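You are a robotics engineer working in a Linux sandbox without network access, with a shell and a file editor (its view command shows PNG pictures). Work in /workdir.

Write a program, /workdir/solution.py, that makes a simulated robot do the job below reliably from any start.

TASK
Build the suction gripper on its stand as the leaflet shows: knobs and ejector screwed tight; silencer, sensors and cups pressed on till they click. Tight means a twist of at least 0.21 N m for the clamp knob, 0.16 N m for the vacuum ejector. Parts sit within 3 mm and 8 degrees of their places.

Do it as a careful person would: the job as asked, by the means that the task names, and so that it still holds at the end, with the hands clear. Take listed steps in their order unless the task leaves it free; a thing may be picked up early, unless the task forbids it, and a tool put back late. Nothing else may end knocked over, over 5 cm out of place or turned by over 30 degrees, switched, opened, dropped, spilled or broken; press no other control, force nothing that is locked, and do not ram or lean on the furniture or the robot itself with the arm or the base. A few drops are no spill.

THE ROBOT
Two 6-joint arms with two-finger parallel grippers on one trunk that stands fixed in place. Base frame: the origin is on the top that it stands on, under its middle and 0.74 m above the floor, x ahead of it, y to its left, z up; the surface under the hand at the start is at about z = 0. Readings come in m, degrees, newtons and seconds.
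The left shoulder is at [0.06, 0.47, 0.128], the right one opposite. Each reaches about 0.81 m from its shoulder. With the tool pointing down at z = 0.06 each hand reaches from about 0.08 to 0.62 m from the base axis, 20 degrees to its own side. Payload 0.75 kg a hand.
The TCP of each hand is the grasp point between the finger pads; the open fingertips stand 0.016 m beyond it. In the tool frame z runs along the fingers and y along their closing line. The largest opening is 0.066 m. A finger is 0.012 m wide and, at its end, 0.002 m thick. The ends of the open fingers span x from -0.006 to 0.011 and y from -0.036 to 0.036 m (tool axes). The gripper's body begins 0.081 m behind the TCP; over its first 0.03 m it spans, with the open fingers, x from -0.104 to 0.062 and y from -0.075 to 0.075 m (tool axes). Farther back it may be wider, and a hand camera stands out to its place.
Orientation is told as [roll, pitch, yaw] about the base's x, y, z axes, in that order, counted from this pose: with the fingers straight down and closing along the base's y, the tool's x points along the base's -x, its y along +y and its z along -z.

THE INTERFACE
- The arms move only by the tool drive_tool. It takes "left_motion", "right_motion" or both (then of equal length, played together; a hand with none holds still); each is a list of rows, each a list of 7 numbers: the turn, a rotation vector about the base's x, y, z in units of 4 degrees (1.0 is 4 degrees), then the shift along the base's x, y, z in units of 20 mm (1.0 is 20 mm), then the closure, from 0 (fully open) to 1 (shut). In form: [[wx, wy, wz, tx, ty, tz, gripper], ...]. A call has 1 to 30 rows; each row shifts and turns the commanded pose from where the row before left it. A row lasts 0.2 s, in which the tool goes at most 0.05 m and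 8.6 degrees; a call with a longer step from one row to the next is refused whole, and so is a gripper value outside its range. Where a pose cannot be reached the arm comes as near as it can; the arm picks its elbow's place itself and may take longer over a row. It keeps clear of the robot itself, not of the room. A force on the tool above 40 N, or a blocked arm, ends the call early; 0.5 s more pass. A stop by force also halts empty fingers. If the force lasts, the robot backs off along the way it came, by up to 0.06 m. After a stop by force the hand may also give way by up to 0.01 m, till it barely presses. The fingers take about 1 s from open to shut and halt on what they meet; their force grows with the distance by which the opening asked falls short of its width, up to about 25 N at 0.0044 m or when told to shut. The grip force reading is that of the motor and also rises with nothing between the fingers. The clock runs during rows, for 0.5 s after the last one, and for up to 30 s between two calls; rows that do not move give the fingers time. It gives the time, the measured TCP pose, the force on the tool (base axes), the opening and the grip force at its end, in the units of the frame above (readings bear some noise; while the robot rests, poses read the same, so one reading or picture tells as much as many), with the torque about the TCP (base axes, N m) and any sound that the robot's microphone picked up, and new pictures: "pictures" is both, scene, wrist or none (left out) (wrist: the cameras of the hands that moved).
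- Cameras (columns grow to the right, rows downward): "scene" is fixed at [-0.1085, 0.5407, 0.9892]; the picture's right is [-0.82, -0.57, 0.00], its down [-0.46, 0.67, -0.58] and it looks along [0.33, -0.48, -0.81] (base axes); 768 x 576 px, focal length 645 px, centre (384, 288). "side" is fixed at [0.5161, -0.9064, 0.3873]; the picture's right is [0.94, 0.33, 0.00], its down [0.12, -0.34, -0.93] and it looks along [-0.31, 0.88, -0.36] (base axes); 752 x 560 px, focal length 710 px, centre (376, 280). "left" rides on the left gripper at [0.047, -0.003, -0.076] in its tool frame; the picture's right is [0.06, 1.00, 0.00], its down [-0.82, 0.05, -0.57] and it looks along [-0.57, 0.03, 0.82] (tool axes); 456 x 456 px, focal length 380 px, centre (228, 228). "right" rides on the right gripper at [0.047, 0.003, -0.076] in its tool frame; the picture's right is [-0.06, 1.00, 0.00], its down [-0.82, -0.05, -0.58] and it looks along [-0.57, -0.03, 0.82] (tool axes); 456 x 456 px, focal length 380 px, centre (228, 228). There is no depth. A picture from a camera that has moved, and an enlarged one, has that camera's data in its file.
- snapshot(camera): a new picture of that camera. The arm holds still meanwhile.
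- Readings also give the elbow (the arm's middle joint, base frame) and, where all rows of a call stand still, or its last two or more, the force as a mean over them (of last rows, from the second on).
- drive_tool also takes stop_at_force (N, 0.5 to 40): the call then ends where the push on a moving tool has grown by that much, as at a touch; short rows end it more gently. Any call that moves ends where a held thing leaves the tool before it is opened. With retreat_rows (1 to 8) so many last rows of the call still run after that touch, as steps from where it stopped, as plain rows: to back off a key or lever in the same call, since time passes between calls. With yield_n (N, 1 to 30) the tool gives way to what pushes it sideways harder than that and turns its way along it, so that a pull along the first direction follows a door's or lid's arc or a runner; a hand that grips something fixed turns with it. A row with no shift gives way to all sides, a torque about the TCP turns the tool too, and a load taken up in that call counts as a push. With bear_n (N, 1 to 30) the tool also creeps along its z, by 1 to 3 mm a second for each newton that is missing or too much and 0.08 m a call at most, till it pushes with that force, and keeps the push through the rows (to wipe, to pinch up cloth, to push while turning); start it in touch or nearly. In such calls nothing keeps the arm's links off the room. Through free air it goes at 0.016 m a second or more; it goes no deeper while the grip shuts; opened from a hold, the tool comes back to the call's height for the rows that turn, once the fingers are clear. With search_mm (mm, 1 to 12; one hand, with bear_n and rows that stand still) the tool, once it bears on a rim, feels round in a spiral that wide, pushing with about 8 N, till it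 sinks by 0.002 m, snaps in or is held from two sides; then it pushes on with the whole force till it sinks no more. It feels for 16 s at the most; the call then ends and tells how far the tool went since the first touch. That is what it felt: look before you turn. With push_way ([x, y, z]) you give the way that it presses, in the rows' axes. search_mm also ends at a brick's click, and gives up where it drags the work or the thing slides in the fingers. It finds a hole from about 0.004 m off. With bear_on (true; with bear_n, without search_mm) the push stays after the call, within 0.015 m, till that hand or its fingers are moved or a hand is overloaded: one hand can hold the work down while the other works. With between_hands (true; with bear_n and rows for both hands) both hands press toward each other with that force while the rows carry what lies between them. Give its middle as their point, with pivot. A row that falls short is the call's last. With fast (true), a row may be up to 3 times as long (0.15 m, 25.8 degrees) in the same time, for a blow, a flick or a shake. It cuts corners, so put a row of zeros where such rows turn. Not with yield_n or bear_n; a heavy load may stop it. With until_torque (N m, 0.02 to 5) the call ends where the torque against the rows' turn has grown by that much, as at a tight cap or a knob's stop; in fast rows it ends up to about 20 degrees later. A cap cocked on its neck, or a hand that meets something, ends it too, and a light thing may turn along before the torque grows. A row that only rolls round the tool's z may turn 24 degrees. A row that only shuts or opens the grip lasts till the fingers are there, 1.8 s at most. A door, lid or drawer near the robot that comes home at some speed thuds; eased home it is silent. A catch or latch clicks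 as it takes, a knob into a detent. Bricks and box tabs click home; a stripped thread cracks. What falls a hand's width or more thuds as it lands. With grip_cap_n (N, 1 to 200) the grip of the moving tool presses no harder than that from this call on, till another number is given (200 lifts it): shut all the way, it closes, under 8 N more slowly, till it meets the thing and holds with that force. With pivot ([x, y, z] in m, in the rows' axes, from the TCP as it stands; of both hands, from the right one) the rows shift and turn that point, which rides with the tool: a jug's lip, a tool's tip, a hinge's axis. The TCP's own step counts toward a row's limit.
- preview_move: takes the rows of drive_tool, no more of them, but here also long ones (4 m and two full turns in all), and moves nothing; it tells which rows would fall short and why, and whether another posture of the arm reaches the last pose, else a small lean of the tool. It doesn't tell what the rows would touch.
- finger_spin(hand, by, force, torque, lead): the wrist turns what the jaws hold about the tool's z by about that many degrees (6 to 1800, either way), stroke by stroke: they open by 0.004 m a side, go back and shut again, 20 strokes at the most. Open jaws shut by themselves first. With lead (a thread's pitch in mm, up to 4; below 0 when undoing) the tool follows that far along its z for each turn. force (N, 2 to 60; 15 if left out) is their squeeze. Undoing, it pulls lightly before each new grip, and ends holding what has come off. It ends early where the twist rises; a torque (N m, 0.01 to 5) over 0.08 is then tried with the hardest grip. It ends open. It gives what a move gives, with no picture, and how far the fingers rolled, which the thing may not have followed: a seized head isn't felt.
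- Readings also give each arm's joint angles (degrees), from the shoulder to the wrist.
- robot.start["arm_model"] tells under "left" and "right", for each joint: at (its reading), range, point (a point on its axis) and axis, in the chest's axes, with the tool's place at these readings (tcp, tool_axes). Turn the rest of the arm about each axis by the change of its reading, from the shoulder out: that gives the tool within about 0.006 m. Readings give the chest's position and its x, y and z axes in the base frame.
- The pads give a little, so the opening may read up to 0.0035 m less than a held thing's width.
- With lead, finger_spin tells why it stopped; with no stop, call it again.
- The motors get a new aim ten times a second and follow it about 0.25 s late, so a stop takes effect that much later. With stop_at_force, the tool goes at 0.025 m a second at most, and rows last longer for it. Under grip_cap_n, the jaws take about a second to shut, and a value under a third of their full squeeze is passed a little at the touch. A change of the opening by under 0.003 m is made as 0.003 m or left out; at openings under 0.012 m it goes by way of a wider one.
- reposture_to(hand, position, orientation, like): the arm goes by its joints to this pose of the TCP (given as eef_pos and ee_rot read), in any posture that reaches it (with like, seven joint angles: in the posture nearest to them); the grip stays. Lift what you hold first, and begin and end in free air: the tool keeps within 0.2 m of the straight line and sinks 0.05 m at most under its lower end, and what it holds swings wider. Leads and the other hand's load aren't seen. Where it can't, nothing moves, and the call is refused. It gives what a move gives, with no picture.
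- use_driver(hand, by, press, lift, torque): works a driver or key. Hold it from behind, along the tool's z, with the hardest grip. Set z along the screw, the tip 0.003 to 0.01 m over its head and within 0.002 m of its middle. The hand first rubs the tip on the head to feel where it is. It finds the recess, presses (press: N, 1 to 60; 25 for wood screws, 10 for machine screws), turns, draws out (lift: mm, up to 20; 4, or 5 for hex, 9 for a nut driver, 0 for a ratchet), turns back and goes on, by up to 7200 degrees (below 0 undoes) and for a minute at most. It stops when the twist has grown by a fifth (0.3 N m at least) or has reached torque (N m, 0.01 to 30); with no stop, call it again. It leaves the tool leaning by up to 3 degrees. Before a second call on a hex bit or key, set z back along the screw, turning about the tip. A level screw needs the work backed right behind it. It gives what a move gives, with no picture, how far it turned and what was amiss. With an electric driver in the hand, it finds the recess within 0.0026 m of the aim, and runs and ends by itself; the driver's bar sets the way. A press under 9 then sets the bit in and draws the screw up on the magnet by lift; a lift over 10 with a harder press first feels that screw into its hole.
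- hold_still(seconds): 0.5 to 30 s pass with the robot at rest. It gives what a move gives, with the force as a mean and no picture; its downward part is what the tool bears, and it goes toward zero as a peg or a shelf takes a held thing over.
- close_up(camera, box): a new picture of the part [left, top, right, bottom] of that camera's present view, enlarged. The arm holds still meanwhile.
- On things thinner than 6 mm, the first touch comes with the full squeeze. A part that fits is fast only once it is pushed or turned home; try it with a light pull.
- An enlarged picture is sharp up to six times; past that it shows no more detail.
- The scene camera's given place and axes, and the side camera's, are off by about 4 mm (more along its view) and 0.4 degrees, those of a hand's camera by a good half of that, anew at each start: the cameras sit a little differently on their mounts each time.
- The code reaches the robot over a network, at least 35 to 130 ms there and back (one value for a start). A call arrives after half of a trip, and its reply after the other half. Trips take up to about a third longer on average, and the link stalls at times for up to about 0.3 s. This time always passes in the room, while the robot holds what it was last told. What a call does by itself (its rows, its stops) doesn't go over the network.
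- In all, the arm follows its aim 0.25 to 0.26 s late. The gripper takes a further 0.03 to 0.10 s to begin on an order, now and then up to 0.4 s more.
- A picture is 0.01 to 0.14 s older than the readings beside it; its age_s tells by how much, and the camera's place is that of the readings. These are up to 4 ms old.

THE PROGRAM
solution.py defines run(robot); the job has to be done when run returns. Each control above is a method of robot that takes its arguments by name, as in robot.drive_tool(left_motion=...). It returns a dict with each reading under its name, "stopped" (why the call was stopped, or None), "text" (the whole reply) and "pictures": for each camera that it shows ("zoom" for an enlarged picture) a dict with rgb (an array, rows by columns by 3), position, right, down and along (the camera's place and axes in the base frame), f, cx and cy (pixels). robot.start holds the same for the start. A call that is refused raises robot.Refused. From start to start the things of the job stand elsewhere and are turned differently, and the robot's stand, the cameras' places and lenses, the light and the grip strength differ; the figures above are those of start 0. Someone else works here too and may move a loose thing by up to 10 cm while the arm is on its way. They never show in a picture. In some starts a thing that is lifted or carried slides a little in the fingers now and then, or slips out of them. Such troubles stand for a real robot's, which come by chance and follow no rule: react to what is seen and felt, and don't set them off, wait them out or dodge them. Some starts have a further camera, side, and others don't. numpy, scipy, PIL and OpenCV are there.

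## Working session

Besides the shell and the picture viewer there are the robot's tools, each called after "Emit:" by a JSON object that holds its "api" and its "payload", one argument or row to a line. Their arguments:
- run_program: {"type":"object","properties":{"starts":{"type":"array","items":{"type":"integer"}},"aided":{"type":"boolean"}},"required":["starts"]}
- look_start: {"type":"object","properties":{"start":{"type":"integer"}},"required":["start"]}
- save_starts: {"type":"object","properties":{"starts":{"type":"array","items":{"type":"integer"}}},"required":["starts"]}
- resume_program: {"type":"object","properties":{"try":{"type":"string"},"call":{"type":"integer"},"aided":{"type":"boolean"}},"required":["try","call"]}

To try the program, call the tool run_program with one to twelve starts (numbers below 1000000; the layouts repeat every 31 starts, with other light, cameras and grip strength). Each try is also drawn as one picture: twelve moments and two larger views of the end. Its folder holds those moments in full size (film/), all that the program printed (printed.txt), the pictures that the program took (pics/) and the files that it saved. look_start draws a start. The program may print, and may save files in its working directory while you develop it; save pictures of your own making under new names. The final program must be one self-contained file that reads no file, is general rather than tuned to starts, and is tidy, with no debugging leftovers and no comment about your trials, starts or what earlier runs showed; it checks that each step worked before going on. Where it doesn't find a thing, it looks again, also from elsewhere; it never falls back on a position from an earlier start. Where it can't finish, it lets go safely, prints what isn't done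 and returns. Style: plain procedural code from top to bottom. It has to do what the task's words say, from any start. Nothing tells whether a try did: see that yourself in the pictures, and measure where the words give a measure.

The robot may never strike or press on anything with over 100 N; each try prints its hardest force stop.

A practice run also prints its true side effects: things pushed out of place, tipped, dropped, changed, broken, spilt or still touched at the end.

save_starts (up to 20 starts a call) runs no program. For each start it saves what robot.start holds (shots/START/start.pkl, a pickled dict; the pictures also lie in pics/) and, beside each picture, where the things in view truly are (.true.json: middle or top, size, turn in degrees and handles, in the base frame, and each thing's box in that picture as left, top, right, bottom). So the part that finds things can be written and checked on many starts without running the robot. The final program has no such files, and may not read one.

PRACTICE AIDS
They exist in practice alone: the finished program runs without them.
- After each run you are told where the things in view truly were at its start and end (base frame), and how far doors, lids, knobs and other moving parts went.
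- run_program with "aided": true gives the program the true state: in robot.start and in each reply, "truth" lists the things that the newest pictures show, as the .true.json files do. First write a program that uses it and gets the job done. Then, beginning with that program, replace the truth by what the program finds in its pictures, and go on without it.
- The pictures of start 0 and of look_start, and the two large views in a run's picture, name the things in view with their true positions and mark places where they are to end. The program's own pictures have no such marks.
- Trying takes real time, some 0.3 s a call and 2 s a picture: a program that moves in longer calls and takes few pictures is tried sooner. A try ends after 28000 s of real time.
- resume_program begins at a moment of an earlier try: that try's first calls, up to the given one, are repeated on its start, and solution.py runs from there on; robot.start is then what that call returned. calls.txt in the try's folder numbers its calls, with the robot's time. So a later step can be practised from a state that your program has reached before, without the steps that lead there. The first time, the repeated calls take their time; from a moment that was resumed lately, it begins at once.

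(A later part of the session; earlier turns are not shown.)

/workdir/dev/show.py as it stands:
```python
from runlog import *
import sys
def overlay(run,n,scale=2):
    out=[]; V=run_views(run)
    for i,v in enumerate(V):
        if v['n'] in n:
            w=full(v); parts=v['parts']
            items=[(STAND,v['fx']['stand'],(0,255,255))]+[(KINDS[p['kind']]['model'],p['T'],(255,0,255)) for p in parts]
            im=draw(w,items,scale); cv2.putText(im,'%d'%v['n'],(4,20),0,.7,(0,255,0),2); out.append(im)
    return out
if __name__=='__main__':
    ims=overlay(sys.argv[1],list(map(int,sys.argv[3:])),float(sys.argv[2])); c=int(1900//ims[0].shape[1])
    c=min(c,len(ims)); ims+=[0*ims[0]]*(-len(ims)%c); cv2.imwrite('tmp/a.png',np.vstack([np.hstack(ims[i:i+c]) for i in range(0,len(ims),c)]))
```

```bash
cd /workdir && sed -n '/STEP 12/,/STEP 13/p' runs/024_start154/notes.txt | cut -c1-170; sed -n '/STEP 13/,$p' runs/024_start154/notes.txt | cut -c1-170 | head -40
```

```text
 638 1050.2 === STEP 12 spring cpu 52.257 MB 133
 638 1050.2 plan spring right 45 0.005 3.51 False
 641 1062.2 examine spring [313.6, -44.14, 25.51] 0.887 merit 0.684 agree 0.552 moved [0.13, 0.34, 0.35]
 643 1065.2 closer 0.74 [-0.07, 0.16, 0.16] (np.float64(1.0), np.float64(1.0))
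 649 1071.0 grasp miss [0.35, -0.18, -0.39] [0.1, -0.4, 0.4]
 650 1072.4 gripped 16.0 33.4 [0.11, -0.08, -0.25]
 651 1073.8 feel spring agree 0.562 shift [0.01, -0.23, 0.05] turn [-0.28, -1.23, -0.32]
 654 1086.0 feel spring agree 0.596 shift [0.58, -0.05, -1.28] turn [0.14, -0.54, 0.14]
 654 1086.0 seat 0.289 431 [-5.37, 0.53, -0.4] [0.06, 0.15, -0.44]
 657 1088.7 feel spring agree 0.559 shift [0.19, -0.06, -0.39] turn [0.21, 0.14, 0.22]
 657 1088.7 seat 0.277 199 [1.22, 1.02, 0.08] [-0.02, -0.07, -0.79]
 658 1089.9 at 4.0 [-1.14, 0.39, 39.49] 0.142 1.9
 659 1090.7 at 2.8 [0.8, -0.48, 36.42] 0.179 0.2
 660 1091.5 at 2.0 [0.6, -0.46, 36.39] 0.257 -0.3
 661 1092.3 at 1.5 [-0.21, -0.71, 36.61] 0.232 -2.6
 662 1093.3 lower 32.0 [0.31, 0.14, 35.98] [0.4, 0.6, 2.4]
 663 1094.5 lower 28.5 [0.62, -0.07, 28.8] [1.1, 1.1, 2.3]
 664 1095.7 lower 21.75 [0.99, 0.38, 22.71] [0.3, 1.5, 2.6]
 665 1096.9 lower 15.0 [-0.66, -0.82, 13.07] [0.3, -9.0, 1.1]
 666 1097.9 lower 8.25 [-0.68, -0.04, 8.58] [-0.9, -5.4, 1.6]
 667 1099.1 lower 1.5 [-2.18, 0.64, 4.66] [-1.6, -0.9, 4.9]
 669 1099.1 feel spring agree 0.625 shift [0.4, 0.11, -1.06] turn [0.45, 1.13, 0.46]
 669 1099.1 seat 0.219 190 [-1.0, 0.97, -0.05] [-0.01, -0.04, 0.63]
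 669 1099.1 seen 0 2.478 5.681 1.375
 672 1102.4 measure spring 0.274 0.077 [0.48, -0.15, -1.26] [-1.59, -2.57, 0.0]
 674 1107.8 measure spring 0.489 1.0 [-2.02, 0.13, 17.22] [-5.67, -2.04, 0.0]
 674 1107.8 checkpoint
 676 1112.5 measure spring 0.112 0.433 [-0.28, -0.34, 1.66] [-1.11, -1.47, -0.0]
 684 1121.8 grasp miss [-0.85, 0.48, 0.69] [-0.8, -5.6, 4.8]
 685 1123.2 gripped 16.0 32.7 [0.87, -0.45, 0.3]
 688 1125.4 feel spring agree 0.405 shift [4.59, 0.08, 2.63] turn [1.36, -11.35, 0.25]
 688 1125.4 seat 0.164 342 [-2.0, 2.91, 0.11] [-0.03, -0.02, 0.44]
 691 1128.6 feel spring agree 0.628 shift [-1.03, 0.31, -0.65] turn [-1.17, -18.34, -0.43]
 691 1128.6 seat 0.176 196 [-0.56, 1.38, -0.01] [0.02, -0.01, 0.41]
 693 1131.3 feel spring agree 0.695 shift [-0.1, 0.14, -0.13] turn [0.54, -0.85, 0.39]
 693 1131.3 seat 0.232 90 [0.64, 0.14, -0.01] [0.0, -0.0, 0.08]
 696 1134.0 feel spring agree 0.68 shift [-0.06, 0.16, 0.1] turn [0.49, -0.01, 0.36]
 696 1134.0 seat 0.219 76 [0.39, 0.18, 0.01] [0.0, -0.01, 0.19]
 697 1135.2 at 4.0 [0.96, 0.46, 38.22] 0.192 1.4
 698 1136.0 at 2.8 [0.52, -0.27, 34.78] 0.286 1.0
 699 1136.8 lower 32.0 [-0.0, -1.25, 30.92] [-1.8, -7.9, -1.2]
 700 1137.5 lower 28.5 [0.67, 1.75, 29.2] [1.0, 5.8, 2.2]
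 701 1138.7 lower 21.75 [-1.0, -0.46, 19.42] [2.3, 10.5, 1.5]
 702 1139.7 lower 15.0 [-2.28, 0.2, 16.83] [-0.5, 7.4, 5.2]
 703 1140.9 lower 8.25 [-3.95, 0.02, 14.14] [-3.1, 3.6, 9.2]
 705 1140.9 feel spring agree 0.667 shift [0.1, 0.31, -0.13] turn [0.35, 0.01, 0.35]
 705 1140.9 seat 0.289 76 [0.36, 3.44, 0.0] [0.01, -0.0, 0.5]
 705 1140.9 seen 1 4.235 14.297 0.069
 708 1144.2 measure spring 0.151 0.138 [0.01, 0.02, 0.21] [2.37, -1.24, -0.0]
 710 1148.8 measure spring 0.315 0.0 [1.2, 0.71, 0.77] [2.78, -3.63, -0.0]
 712 1154.4 measure spring 0.158 0.0 [-0.5, -0.32, 5.83] [0.72, 0.08, 0.0]
 712 1154.4 GONE
 712 1154.4 checkpoint
 713 1156.7 plan spring right 45 0.005 3.57 False
 715 1162.7 examine spring [217.93, -55.12, 22.02] 90.907 merit 0.812 agree 0.723 moved [2.64, -1.42, 1.97]
 715 1162.7 plan spring right 120 0.004 13.07 [0.119, -0.126, 0.008]
 718 1176.0 examine spring [216.9, -50.62, 19.82] 91.645 merit 0.668 agree 0.409 moved [-1.03, 4.5, -2.2]
 720 1179.4 closer 0.531 [0.08, -0.14, 0.08] (np.float64(1.0), np.float64(1.0))
 726 1184.8 grasp miss [-0.19, -0.51, 0.79] [2.1, 2.7, -2.0]
 727 1186.0 gripped 16.4 33.3 [-0.38, -0.97, 0.48]
 728 1187.5 feel spring agree 0.605 shift [0.41, -0.02, 0.55] turn [0.3, -0.04, -0.51]
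 730 1199.3 feel spring agree 0.561 shift [-0.01, 0.03, 0.06] turn [0.36, -0.05, -0.63]
 733 1202.8 down [0.25, 0.37, 0.32] [0.1, 0.3, 3.1]
 735 1205.8 plan spring right 60 0.005 3.36 False
 737 1211.0 examine spring [130.19, -120.65, 10.24] 89.333 merit 0.728 agree 0.608 moved [0.16, -0.48, 2.25]
 739 1214.2 closer 0.75 [0.24, 0.37, -0.5] (np.float64(1.0), np.float64(0.9736842105263158))
 746 1220.3 grasp miss [0.91, 0.76, 1.15] [-1.6, -3.3, -0.2]
 747 1221.8 gripped 16.4 32.6 [1.03, 0.65, 0.97]
 748 1223.2 feel spring agree 0.715 shift [0.27, 0.07, -0.39] turn [0.1, 1.25, 0.17]
 750 1230.0 feel spring agree 0.699 shift [0.45, 0.05, -0.81] turn [-0.12, 0.27, -0.2]
 750 1230.0 seat 0.184 420 [1.33, 2.0, 0.06] [-0.11, -0.12, 0.72]
 753 1232.5 feel spring agree 0.705 shift [0.12, 0.07, -0.21] turn [-0.15, 0.15, -0.25]
 753 1232.5 seat 0.231 247 [1.91, 2.94, 0.09] [0.05, 0.09, 0.58]
 754 1233.5 at 4.0 [0.74, -0.33, 39.65] 0.316 1.3
 755 1234.3 at 2.8 [0.73, -0.42, 37.77] 0.133 0.8
 756 1235.1 at 2.0 [0.98, -0.93, 36.72] 0.151 1.4
 757 1235.9 at 1.5 [0.98, -1.04, 35.5] 0.293 0.3
 758 1236.9 lower 32.0 [0.1, -0.01, 34.1] [-0.2, -2.9, 2.3]
 759 1237.9 lower 28.5 [-0.57, 1.82, 31.67] [-0.8, 0.7, 2.7]
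 760 1239.3 lower 21.75 [-0.18, 0.48, 22.72] [-0.3, -2.5, 4.3]
 761 1240.5 lower 15.0 [0.22, 0.36, 14.7] [-1.3, -4.9, 6.1]
 762 1241.7 lower 8.25 [-0.34, 0.44, 10.47] [-4.1, -7.9, 8.9]
 763 1242.9 lower 1.5 [-2.79, 1.89, 8.42] [-8.6, -18.0, 17.2]
 765 1242.9 feel spring agree 0.626 shift [0.15, 0.02, -0.28] turn [-0.17, -0.01, -0.28]
 765 1242.9 seat 0.179 139 [0.57, 1.3, 0.13] [-0.05, -0.0, 0.1]
 765 1242.9 seen 0 3.404 8.691 1.289
 768 1246.8 measure spring 0.183 0.568 [-0.35, 0.19, 7.57] [1.3, 2.65, 0.0]
 771 1256.0 measure spring 0.232 0.815 [0.51, 1.06, -0.56] [1.0, -1.07, 0.0]
 773 1261.8 measure spring 0.714 1.0 [-0.32, 1.59, 6.47] [-3.51, -1.04, -0.04]
 773 1261.8 checkpoint
 773 1261.8 === STEP 13 cup cpu 71.001 MB 133
 773 1261.8 === STEP 13 cup cpu 71.001 MB 133
 773 1261.8 plan cup left 0 0.009 1.16 False
 776 1273.1 examine cup [130.92, 100.5, 11.92] 0.89 merit 0.732 agree 0.937 moved [-1.11, 0.73, 0.17]
 778 1276.3 closer 0.922 [-0.25, -0.16, -0.05] (np.float64(0.5625), np.float64(1.0))
 784 1281.7 grasp miss [0.63, -1.0, 1.64] [-0.1, -1.3, -1.6]
 785 1284.8 gripped 28.8 3.2 [0.51, 0.47, 1.18]
 786 1286.2 feel cup agree 0.534 shift [-1.17, -0.32, 0.12] turn [0.02, 1.09, -0.05]
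 788 1289.8 feel cup agree 0.528 shift [-0.5, 0.27, 0.7] turn [0.16, -0.75, 0.01]
 788 1289.8 seat 0.112 123 [-0.29, -3.5, 0.09] [-0.08, 0.02, 0.48]
 791 1292.4 feel cup agree 0.556 shift [-0.41, 0.17, 0.75] turn [0.39, -0.91, -0.03]
 791 1292.4 seat 0.12 108 [-0.08, -3.32, 0.07] [-0.07, 0.01, 0.25]
 792 1293.4 at 4.0 [0.15, 1.13, 10.83] 0.243 -1.7
 793 1294.2 at 2.8 [0.27, 0.21, 11.23] 0.319 -0.7
 794 1295.4 lower 5.0 [1.03, -1.48, 6.48] [0.8, 0.2, 1.3]
 795 1296.4 lower 1.5 [0.14, -0.85, 1.78] [1.0, -0.5, 2.8]
 796 1297.2 lower 0.0 [-0.8, -0.41, -0.2] [0.6, -0.6, 1.4]
 798 1297.2 feel cup agree 0.631 shift [-0.22, 0.3, 0.67] turn [0.59, -2.58, -0.03]
 798 1297.2 seat 0.111 104 [-0.02, -3.92, 0.13] [-0.1, 0.03, 0.91]
 798 1297.2 seen 0 1.079 -0.777 2.56
 801 1300.9 measure cup 0.023 0.0 [-0.1, -0.52, 1.46] [1.27, -0.36, -0.0]
 803 1303.0 measure cup 0.168 0.0 [0.2, 0.19, -0.14] [-0.15, 0.54, -0.0]
 805 1308.6 measure cup 0.156 0.0 [-0.59, 0.09, 5.82] [0.99, -0.71, 0.0]
 805 1308.6 GONE
 805 1308.6 checkpoint
 805 1308.6 plan cup right 30 0.009 3.26 False
 808 1318.4 examine cup [254.41, -228.3, 25.95] 0.565 merit 0.746 agree 0.977 moved [-0.17, -0.31, -0.43]
 810 1321.5 closer 0.997 [-0.01, 0.06, 0.14] (np.float64(0.5), np.float64(1.0))
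 814 1325.3 grasp miss [0.14, 0.49, 0.12] [0.9, 0.7, 1.6]
 815 1328.6 gripped 29.2 3.6 [-0.22, 0.73, 0.89]
 816 1330.0 feel cup agree 0.548 shift [-0.29, -0.15, 0.45] turn [-0.12, 0.28, -0.03]
 819 1339.4 feel cup agree 0.448 shift [0.04, 0.13, 0.0] turn [0.06, 0.21, -0.03]
 819 1339.4 seat 0 0 [-0.0, -0.0, 0.0] [0.0, 0.0, 0.0]
 822 1342.3 feel cup agree 0.977 shift [0.16, 0.01, -0.86] turn [-0.1, -0.61, -0.06]
 822 1342.3 seat 0 0 [-0.0, -0.0, 0.0] [0.0, 0.0, 0.0]
 823 1343.5 at 4.0 [3.49, -1.11, 9.6] 0.192 2.0
 824 1344.5 at 2.8 [2.97, -0.17, 9.51] 0.214 0.9
 825 1345.5 at 2.0 [-0.28, -0.71, 9.93] 0.173 -2.7
 826 1346.3 at 1.5 [-1.93, 0.53, 12.94] 0.256 -1.9
 827 1347.5 lower 5.0 [-1.3, 2.36, 8.65] [2.6, 5.8, 2.8]
 828 1348.7 lower 1.5 [-1.53, 0.98, 2.36] [2.4, 5.3, 2.6]
```

View /workdir/runs/024_start154/film.png

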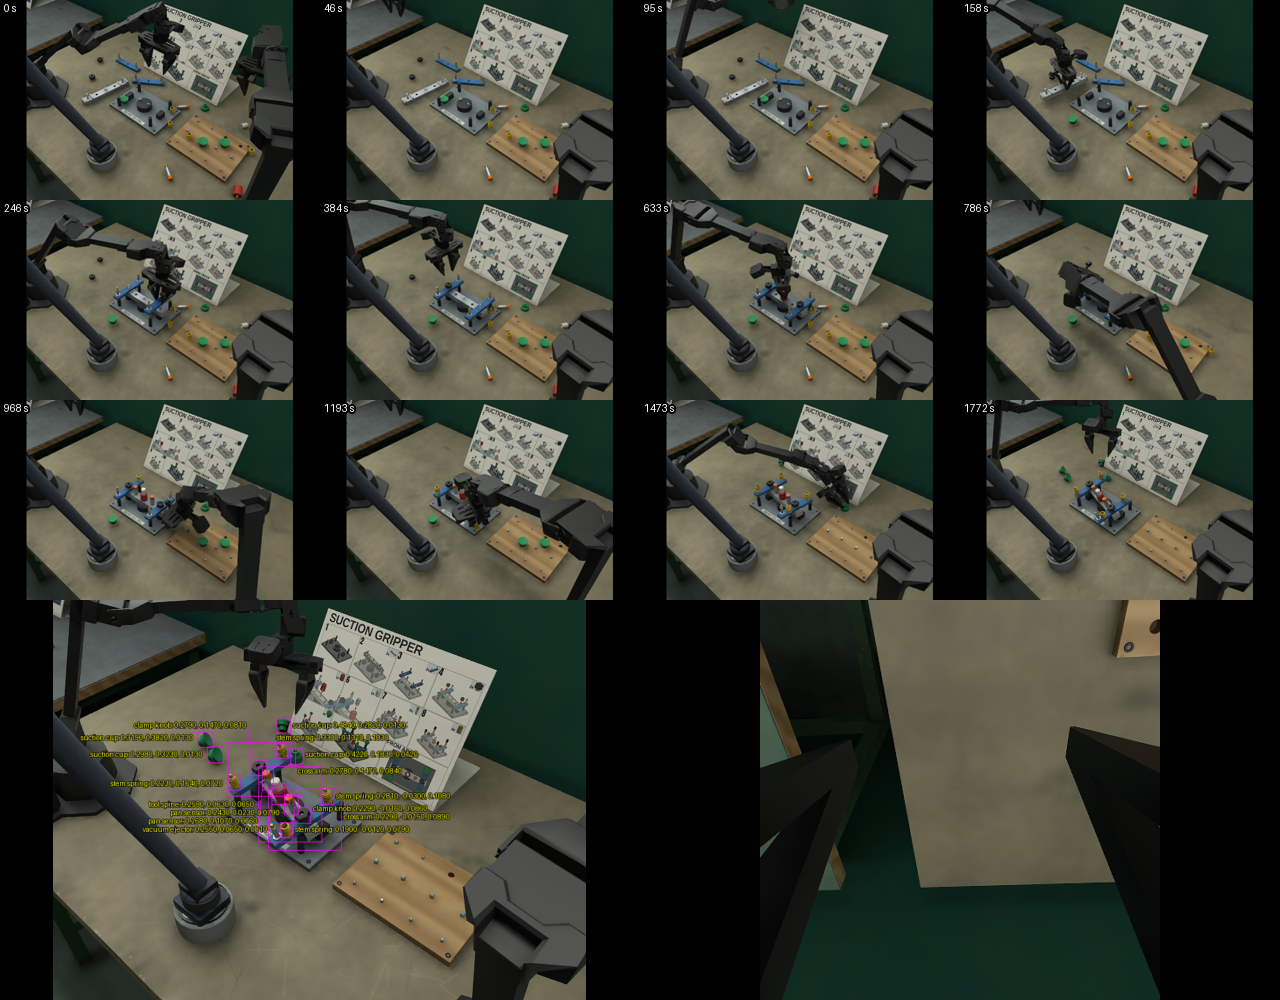

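```bash
cd /workdir && python3 dev/show.py runs/024_start154 1 637 641 643 651 654 657; cat dev/p.sh; bash dev/p.sh 024_start154 638 656 | cut -c1-220
```

```text
#!/bin/bash
awk -v a=$2 -v b=$3 '$1>=a && $1<=b' /workdir/runs/$1/notes.txt | grep -E " (lower|feel|seat|seen|plan|TROUBLE|GONE|wiggle)" | awk '/feel/{f=$0; sub(/.*agree/,"",f); next} /seat/&&!/TROUBLE/{s=$0; sub(/.*seat/,"",s); sub(/\] .*/,"]",s); printf "\n%s F%s S%s ", $1,f,s; next} {x=$0; sub(/^ *[0-9]+ +[0-9.]+ /,"",x); sub(/\] \[.*, /,"] ",x); printf " | %s", x}' | sed -E 's/lower //g; s/shift //; s/turn //; s/, / /g; s/([0-9]\.[0-9])[0-9]+/\1/g' | cut -c1-220; echo
 | plan spring right 45 0.0 3.5 False
654 F 0.5 [0.5 -0.0 -1.2] [0.1 -0.5 0.1] S 0.2 431 [-5.3 0.5 -0.4] 
```

View /workdir/tmp/a.png

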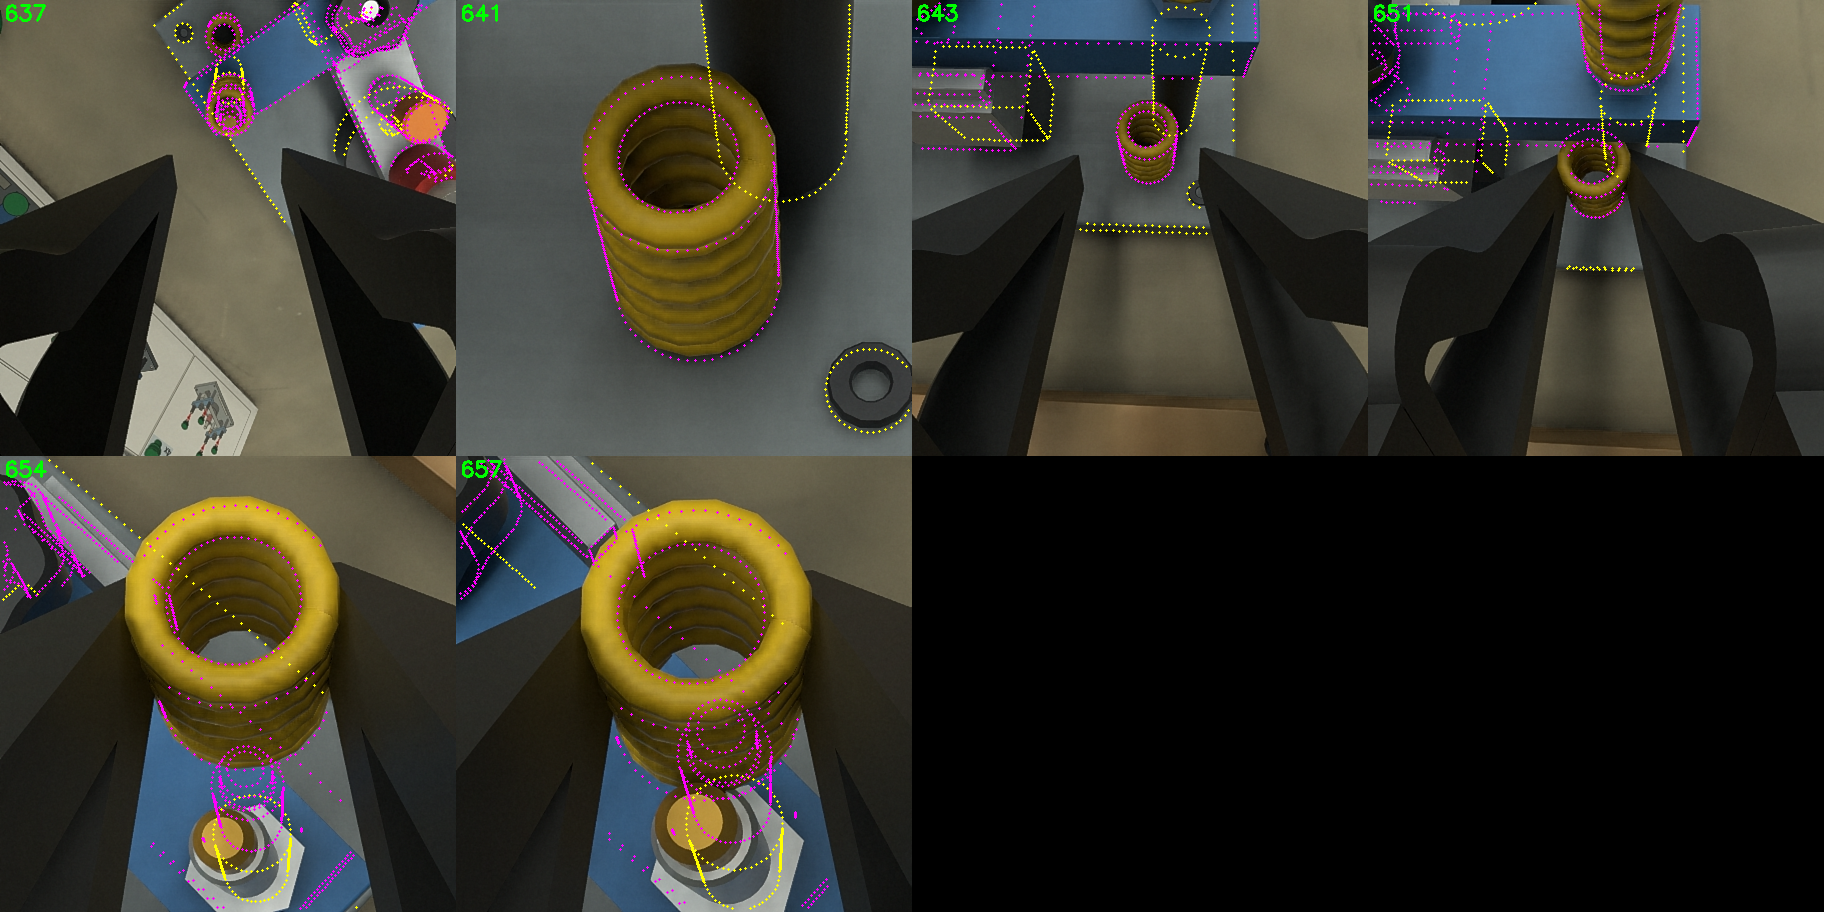

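```bash
cd /workdir && cat src/k_plan.py
```

```text
# ---------------------------------------------------------------- choosing grasps

# The leaflet's steps: the kind of part, the step that carries it (None: the stand) and its place there (mm).
STEPS = ([("spine", None, (0, 0, 36))]
         + [("cross arm", 0, (0, 85 * s, 20)) for s in PAIR] + [("knob", 0, (0, 85 * s, 32)) for s in PAIR]
         + [("ejector", 0, (0, 0, 20)), ("silencer", 5, (0, 0, 30))] + [("sensor", 0, (0, 44 * s, 9)) for s in PAIR]
         + [(kind, arm, (58 * s, 0, z)) for kind, z in (("spring", 16), ("cup", 43)) for arm in (1, 2) for s in PAIR])
SCREWED, PRESSED = ("knob", "ejector"), ("silencer", "sensor", "cup")
SPOTS = np.array([(x, y, 0) for x in np.arange(0.07, 0.52, 0.02) for y in np.arange(-0.46, 0.47, 0.02)])
RELAY = 3.0    # the cost of setting a part down and taking it again, against that of an awkward grasp


def seat_pose(step):
    _, carrier, place = STEPS[step]
    under = S["stand"] if carrier is None else S["built"][carrier]["T"] if carrier in S["built"] else seat_pose(carrier)
    return under @ pose(np.array(place) * MM)


def still_to_come():
    return [{"kind": STEPS[step][0], "T": seat_pose(step)} for step in range(len(STEPS)) if step not in S["built"]]


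def hold_pose(kind, hold, spin=0.0):
    """A part's pose in the tool's frame."""
    lean, height, depth, swivel = hold
    across = 0 if kind in SCREWED and lean == 0 else 3.8 * MM
    return pose((across, 0, 0.016 - depth), rot_z(swivel) @ rot_y(np.pi - lean) @ rot_z(spin)) @ pose((0, 0, -height))


def endways(in_hand):
    return abs(in_hand[1, 2]) > 0.7


def span(kind, in_hand):
    """A part's width between the fingers."""
    if endways(in_hand):
        return np.ptp(KINDS[kind]["skin"][:, 2])
    by_neck = kind == "cup" and apply(inv(in_hand), [0.004, 0, 0.012])[2] < 0.009
    by_stud = kind == "spine" and abs(in_hand[1, 1]) > 0.7
    return 0.018 if by_neck else 0.009 if by_stud else KINDS[kind]["width"]


def levelled(kind, T):
    """The same pose of a round part, turned about its axis till its y is level."""
    if KINDS[kind]["spins"] or tilt_of(T) < 0.2 or tilt_of(T) > np.pi - 0.2:
        return T
    return pose(T[:3, 3], rot_z(np.arctan2(T[1, 2], T[0, 2])) @ rot_y(tilt_of(T)))


def spins_of(kind, T, hold):
    """The turns about a lying part's axis from which a hold can be taken, each with its cost."""
    if KINDS[kind]["spins"]:
        return [(spin + (np.pi / 2 if hold[1] > 0.02 else 0), 0) for spin in KINDS[kind]["spins"]]
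    if abs(T[2, 2]) > 0.98:
        return [(spin * DEG, 0) for spin in range(0, 360, 60 if kind == "knob" else 15)]
    cants = (0, 25, -25) if hold in KINDS[kind]["spare"] else (0,)
    return [((spin + cant) * DEG, abs(cant) / 40) for spin in (0, 180) for cant in cants]


def lowest(kind, T):
    return apply(T, KINDS[kind]["skin"])[:, 2].min()


def hand_cost(space, side, T, widths, floor, rise=0.03, graze=0.0, leeway=0.0):
    """How awkward it is to have the hand at a pose and to get there, and the best opening; None if it can't be.
    The fingers' sloping backs may graze things by so much; leeway is taken off all margins."""
    spare = 3 * DEG - 8 * leeway
    q = reach(side, T, spare)
    if q is None or any(reach(side, near, spare) is None for near in (shifted(T, rise * EZ), backed(T, 0.05 - 8 * leeway))):
        return None
    if apply(T, finger_points(widths[0]))[:, 2].min() < floor + 0.4 * MM - leeway:
        return None
    body = min(body_gap(space, side, T, q), body_gap(space, side, backed(T, 0.05), q))
    if body < 0.004 - leeway:
        return None
    gaps, own = [], min(own_gap(T, widths[-1]), own_gap(backed(T, 0.05), widths[-1]) + 0.005) + leeway
    for width in widths:
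        points = np.vstack([apply(near, finger_points(width)) for near in (T, backed(T, 0.018), shifted(T, 0.015 * EZ))])
        points[:, 2] = np.maximum(points[:, 2], floor + 0.009)
        gap = distance(space, points, np.tile(FINGER_BALLS, 3), 0.007) + graze + leeway / 2
        gaps.append(min(gap, 0.007, 0.3 * own + 0.002))
    if max(gaps) < 0.3 * MM:
        return None
    failed = sum(cost for s, tried, cost in S["failed"] if s == side and alike_poses(T, tried, 0.015, 20 * DEG))
    strain = failed + max(0, 42 * DEG - q[2]) * 3 + max(0, 35 * DEG - q[4]) * 3 + 0.1 * abs(q[5]) + 0.1 * abs(q[3])
    return 0.002 / max(gaps) + 0.008 / body + strain, widths[int(np.argmax(gaps))]


def best_pick(space, side, kind, T, hold, near=None):
    """The handiest way to take a lying part by a hold: cost, its pose in the hand and the opening. None if there is none.
    With near, a grasp that was planned before is brought up to date, and its margins may shrink a little."""
    T = levelled(kind, T)
    floor = lowest(kind, T)
    options = []
    for spin, cost in spins_of(kind, T, hold):
        in_hand = hold_pose(kind, hold, spin)
        widths = np.minimum(span(kind, in_hand) + np.array([15, 10, 6]) * MM, OPEN)
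        found = hand_cost(space, side, T @ inv(in_hand), widths, floor, graze=2 * MM * (hold in KINDS[kind]["spare"]),
                          leeway=max(S["leeway"], 0 if near is None else MM))
        if found:
            apart = 0 if near is None else np.linalg.norm(rotvec(near @ in_hand @ inv(T)))
            options.append((found[0] + cost + apart, in_hand, found[1]))
    return min(options, key=lambda o: o[0], default=None)


def best_put(space, side, kind, in_hand, targets, rise=0.03, leeway=0.0):
    """The handiest of some poses to bring a held part to: cost, that pose and the opening to let go with."""
    options, widths = [], span(kind, in_hand) + np.array([12, 7]) * MM
    for T in targets:
        found = hand_cost(space, side, T @ inv(in_hand), widths, lowest(kind, T), rise, leeway=leeway)
        if found:
            options.append((found[0], T, found[1]))
    return min(options, key=lambda o: o[0], default=None)


def put_as_held(side, targets, rise=0.03):
    """The same for a part as it has come to lie in the hand, with smaller margins if need be."""
    part, space = S["held"][side], room()
    return (best_put(space, side, part["kind"], part["in_hand"], targets, rise)
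            or best_put(space, side, part["kind"], part["in_hand"], targets, rise, 3 * MM))


def turned(kind, T):
    """All poses that leave a part the same as at T."""
    return [T @ pose(R=rot_z(a)) for a in ((0, np.pi) if KINDS[kind]["spins"] else np.arange(0, 360, 15) * DEG)]


def alike(kind, T, in_hand):
    """The poses like T in which a held part can be set down."""
    if abs(T[2, 2]) > 0.98:
        return turned(kind, T)
    if endways(in_hand):
        return [T @ pose(R=rot_z(-np.arctan2(in_hand[2, 1], in_hand[2, 0])))]
    closing = in_hand[1, :3]
    return [T @ pose(R=rot_z(a + np.arctan2(closing[0], closing[1]))) for a in (0, np.pi)]


def hold_cost(kind, hold):
    if hold in KINDS[kind]["spare"]:
        return 6 + 2 * hold[3] + 100 * abs(hold[1] - KINDS[kind]["model"]["middle"][2])
    deepest = max(h[2] for h in KINDS[kind]["holds"] if h[:2] == hold[:2])
    return 1.5 * abs(hold[0]) + (0.8 if hold[2] < deepest else 0)


def view_cost(kind, hold):
    """The camera sees best how a held part meets its seat if it looks nearly along the part's axis."""
    return 0 if KINDS[kind]["spins"] else 3 * max(0, -hold[0]) + (4 * max(0, hold[0] - 15 * DEG) if kind == "cup" else 0)


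def first_spin(kind):
    return (KINDS[kind]["spins"] or (0,))[0]


def finishes(step):
    """The hands and holds that can bring a part to its seat, each with its cost."""
    kind = STEPS[step][0]
    space, out = room(), []
    for side in SIDES:
        for hold in KINDS[kind]["holds"]:
            if abs(hold[0]) <= (0 if kind in SCREWED else 61 * DEG):
                put = best_put(space, side, kind, hold_pose(kind, hold, first_spin(kind)), turned(kind, seat_pose(step)),
                               KINDS[kind]["entry"] + 0.025)
                if put:
                    out.append((put[0] + hold_cost(kind, hold) + view_cost(kind, hold), side, hold))
    return sorted(out)


def any_grasp(kind):
    return sorted((hold_cost(kind, hold), side, hold) for side in SIDES for hold in KINDS[kind]["holds"]
                  if abs(hold[0]) <= 61 * DEG)


def best_way(space, kind, T, ends, bar=1e3):
    """The cheapest pick that suits one of some (cost, hand, hold): a plan, or None."""
    best = None
    for cost, side, hold in ends:
        if cost + 0.5 >= (best["cost"] if best else bar):
            break
        pick = best_pick(space, side, kind, T, hold)
        if pick and cost + pick[0] < (best["cost"] if best else bar):
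            best = {"cost": cost + pick[0], "side": side, "hold": hold, "in_hand": pick[1], "width": pick[2]}
    return best


def lay_downs(kind, spot, tilt):
    if tilt == 0 and not KINDS[kind]["spins"]:
        return [resting(kind, spot, 0, 0)]
    return [resting(kind, spot, yaw * DEG, tilt) for yaw in range(0, 180 if tilt == 0 else 360, 30)]


def free_spots(part, sides):
    """Clear places on the table that the given hands reach, the handiest first."""
    space = room(part, more=still_to_come())
    wanted = KINDS[part["kind"]]["width"] / 2 + 0.035
    out = []
    for spot in SPOTS:
        far = [np.linalg.norm((spot - SHOULDER[side])[:2]) for side in sides]
        if max(far) < 0.66 and min(far) > 0.24:
            gap = distance(space, spot[None] + 0.008 * EZ, far=wanted)
            if gap > wanted - 0.022:
                out.append((40 * (wanted - gap) + sum(12 * max(0, f - 0.5) for f in far)
                            + np.linalg.norm(spot - middle(part)) + np.linalg.norm(spot - S["stand"][:3, 3]), spot))
    return [spot for _, spot in sorted(out, key=lambda o: o[0])]


def best_relay(part, ends, bar=1e3):
    """The cheapest way to set a part down where one of some (cost, hand, hold) can take it: a plan, or None."""
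    kind = part["kind"]
    here, clear, later = room(), room(part), room(part, more=still_to_come())
    picks = []
    for group in ("holds", "spare"):
        if not picks or picks[0][0] > 3.5:
            found = [(side, hold, best_pick(here, side, kind, part["T"], hold)) for side in SIDES for hold in KINDS[kind][group]]
            picks += [(pick[0] + 0.4 * hold_cost(kind, hold), side, hold, pick) for side, hold, pick in found if pick]
            picks.sort(key=lambda p: p[0])
    best = None
    for tilt in ([0.0] if 0 in KINDS[kind]["rests"] else []) + ([np.pi / 2] if not KINDS[kind]["spins"] else []):
        for giver, taker in {(p[1], e[1]) for p in picks for e in ends}:
            tried, hits = [], 0
            for spot in free_spots(part, {giver, taker}):
                if hits >= 2 or len(tried) >= 14:
                    break
                if any(np.linalg.norm(spot - other) < 0.03 for other in tried):
                    continue
                tried.append(spot)
                for T in lay_downs(kind, spot, tilt):
                    limit = (best["cost"] if best else bar) - RELAY - picks[0][0] - 0.5 - tilt
                    if distance(later, apply(T, KINDS[kind]["skin"])) < 0.01:
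                        continue
                    then = best_way(later, kind, T, [e for e in ends if e[1] == taker], limit)
                    for cost, side, hold, pick in picks if then else ():
                        put = side == giver and best_put(clear, side, kind, pick[1], alike(kind, T, pick[1]))
                        if put:
                            hits += 1
                            cost += put[0] + then["cost"] + RELAY + tilt
                            if cost < (best["cost"] if best else bar):
                                best = {"cost": cost, "side": side, "hold": hold, "in_hand": pick[1], "width": pick[2],
                                        "spot": T}
                            break
    return best


def plan_to_clear(part):
    plan = best_relay(part, any_grasp(part["kind"]))
    return plan and dict(plan, part=part)


def plan_to_make_room(shapes, but):
    """A plan that takes away the nearest loose part round some placed shapes, or None."""
    space = solids(shapes)
    gaps = [(distance(space, apply(p["T"], KINDS[p["kind"]]["skin"]), far=0.05), p) for p in loose() if p is not but]
    plans = (plan_to_clear(p) for gap, p in sorted(gaps, key=lambda g: g[0]) if gap < 0.04)
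    return next((plan for plan in plans if plan), None)


def plan_for(step):
    """Which part to take for a step, how, and whether to set it down on the way: a plan, or None."""
    kind, ends, space = STEPS[step][0], finishes(step), room()
    if not ends:
        return plan_to_make_room([(KINDS[kind]["bulk"], seat_pose(step))], None)
    parts = sorted(loose(kind), key=lambda p: -p["merit"])[:sum(p["kind"] == kind for p in still_to_come())]
    best = None
    for part in parts:
        plan = best_way(space, kind, part["T"], ends, best["cost"] if best else 1e3)
        best = dict(plan, part=part) if plan else best
    for goal in (ends, any_grasp(kind)):
        for part in parts:
            if not best or goal is ends and best["cost"] > RELAY + ends[0][0] + 1.7:
                plan = best_relay(part, goal, best["cost"] if best else 1e3)
                best = dict(plan, part=part) if plan else best
    for part in parts:
        best = best or plan_to_make_room([placed_shape(part)], part)
    return best


def hemmed_in(part):
    """Whether a part lies where the growing gripper would cover it or keep the hands from it."""
    kind, later = part["kind"], still_to_come()
    if (abs(apply(inv(S["stand"]), middle(part))[:2]) > (0.14, 0.18)).any() or KINDS[kind]["spins"]:
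        return False
    near = distance(solids([placed_shape(p) for p in later]), apply(part["T"], KINDS[kind]["skin"])) < 0.012
    return near or best_way(room(more=later), kind, part["T"], any_grasp(kind), 3.2 + tilt_of(part["T"])) is None
```

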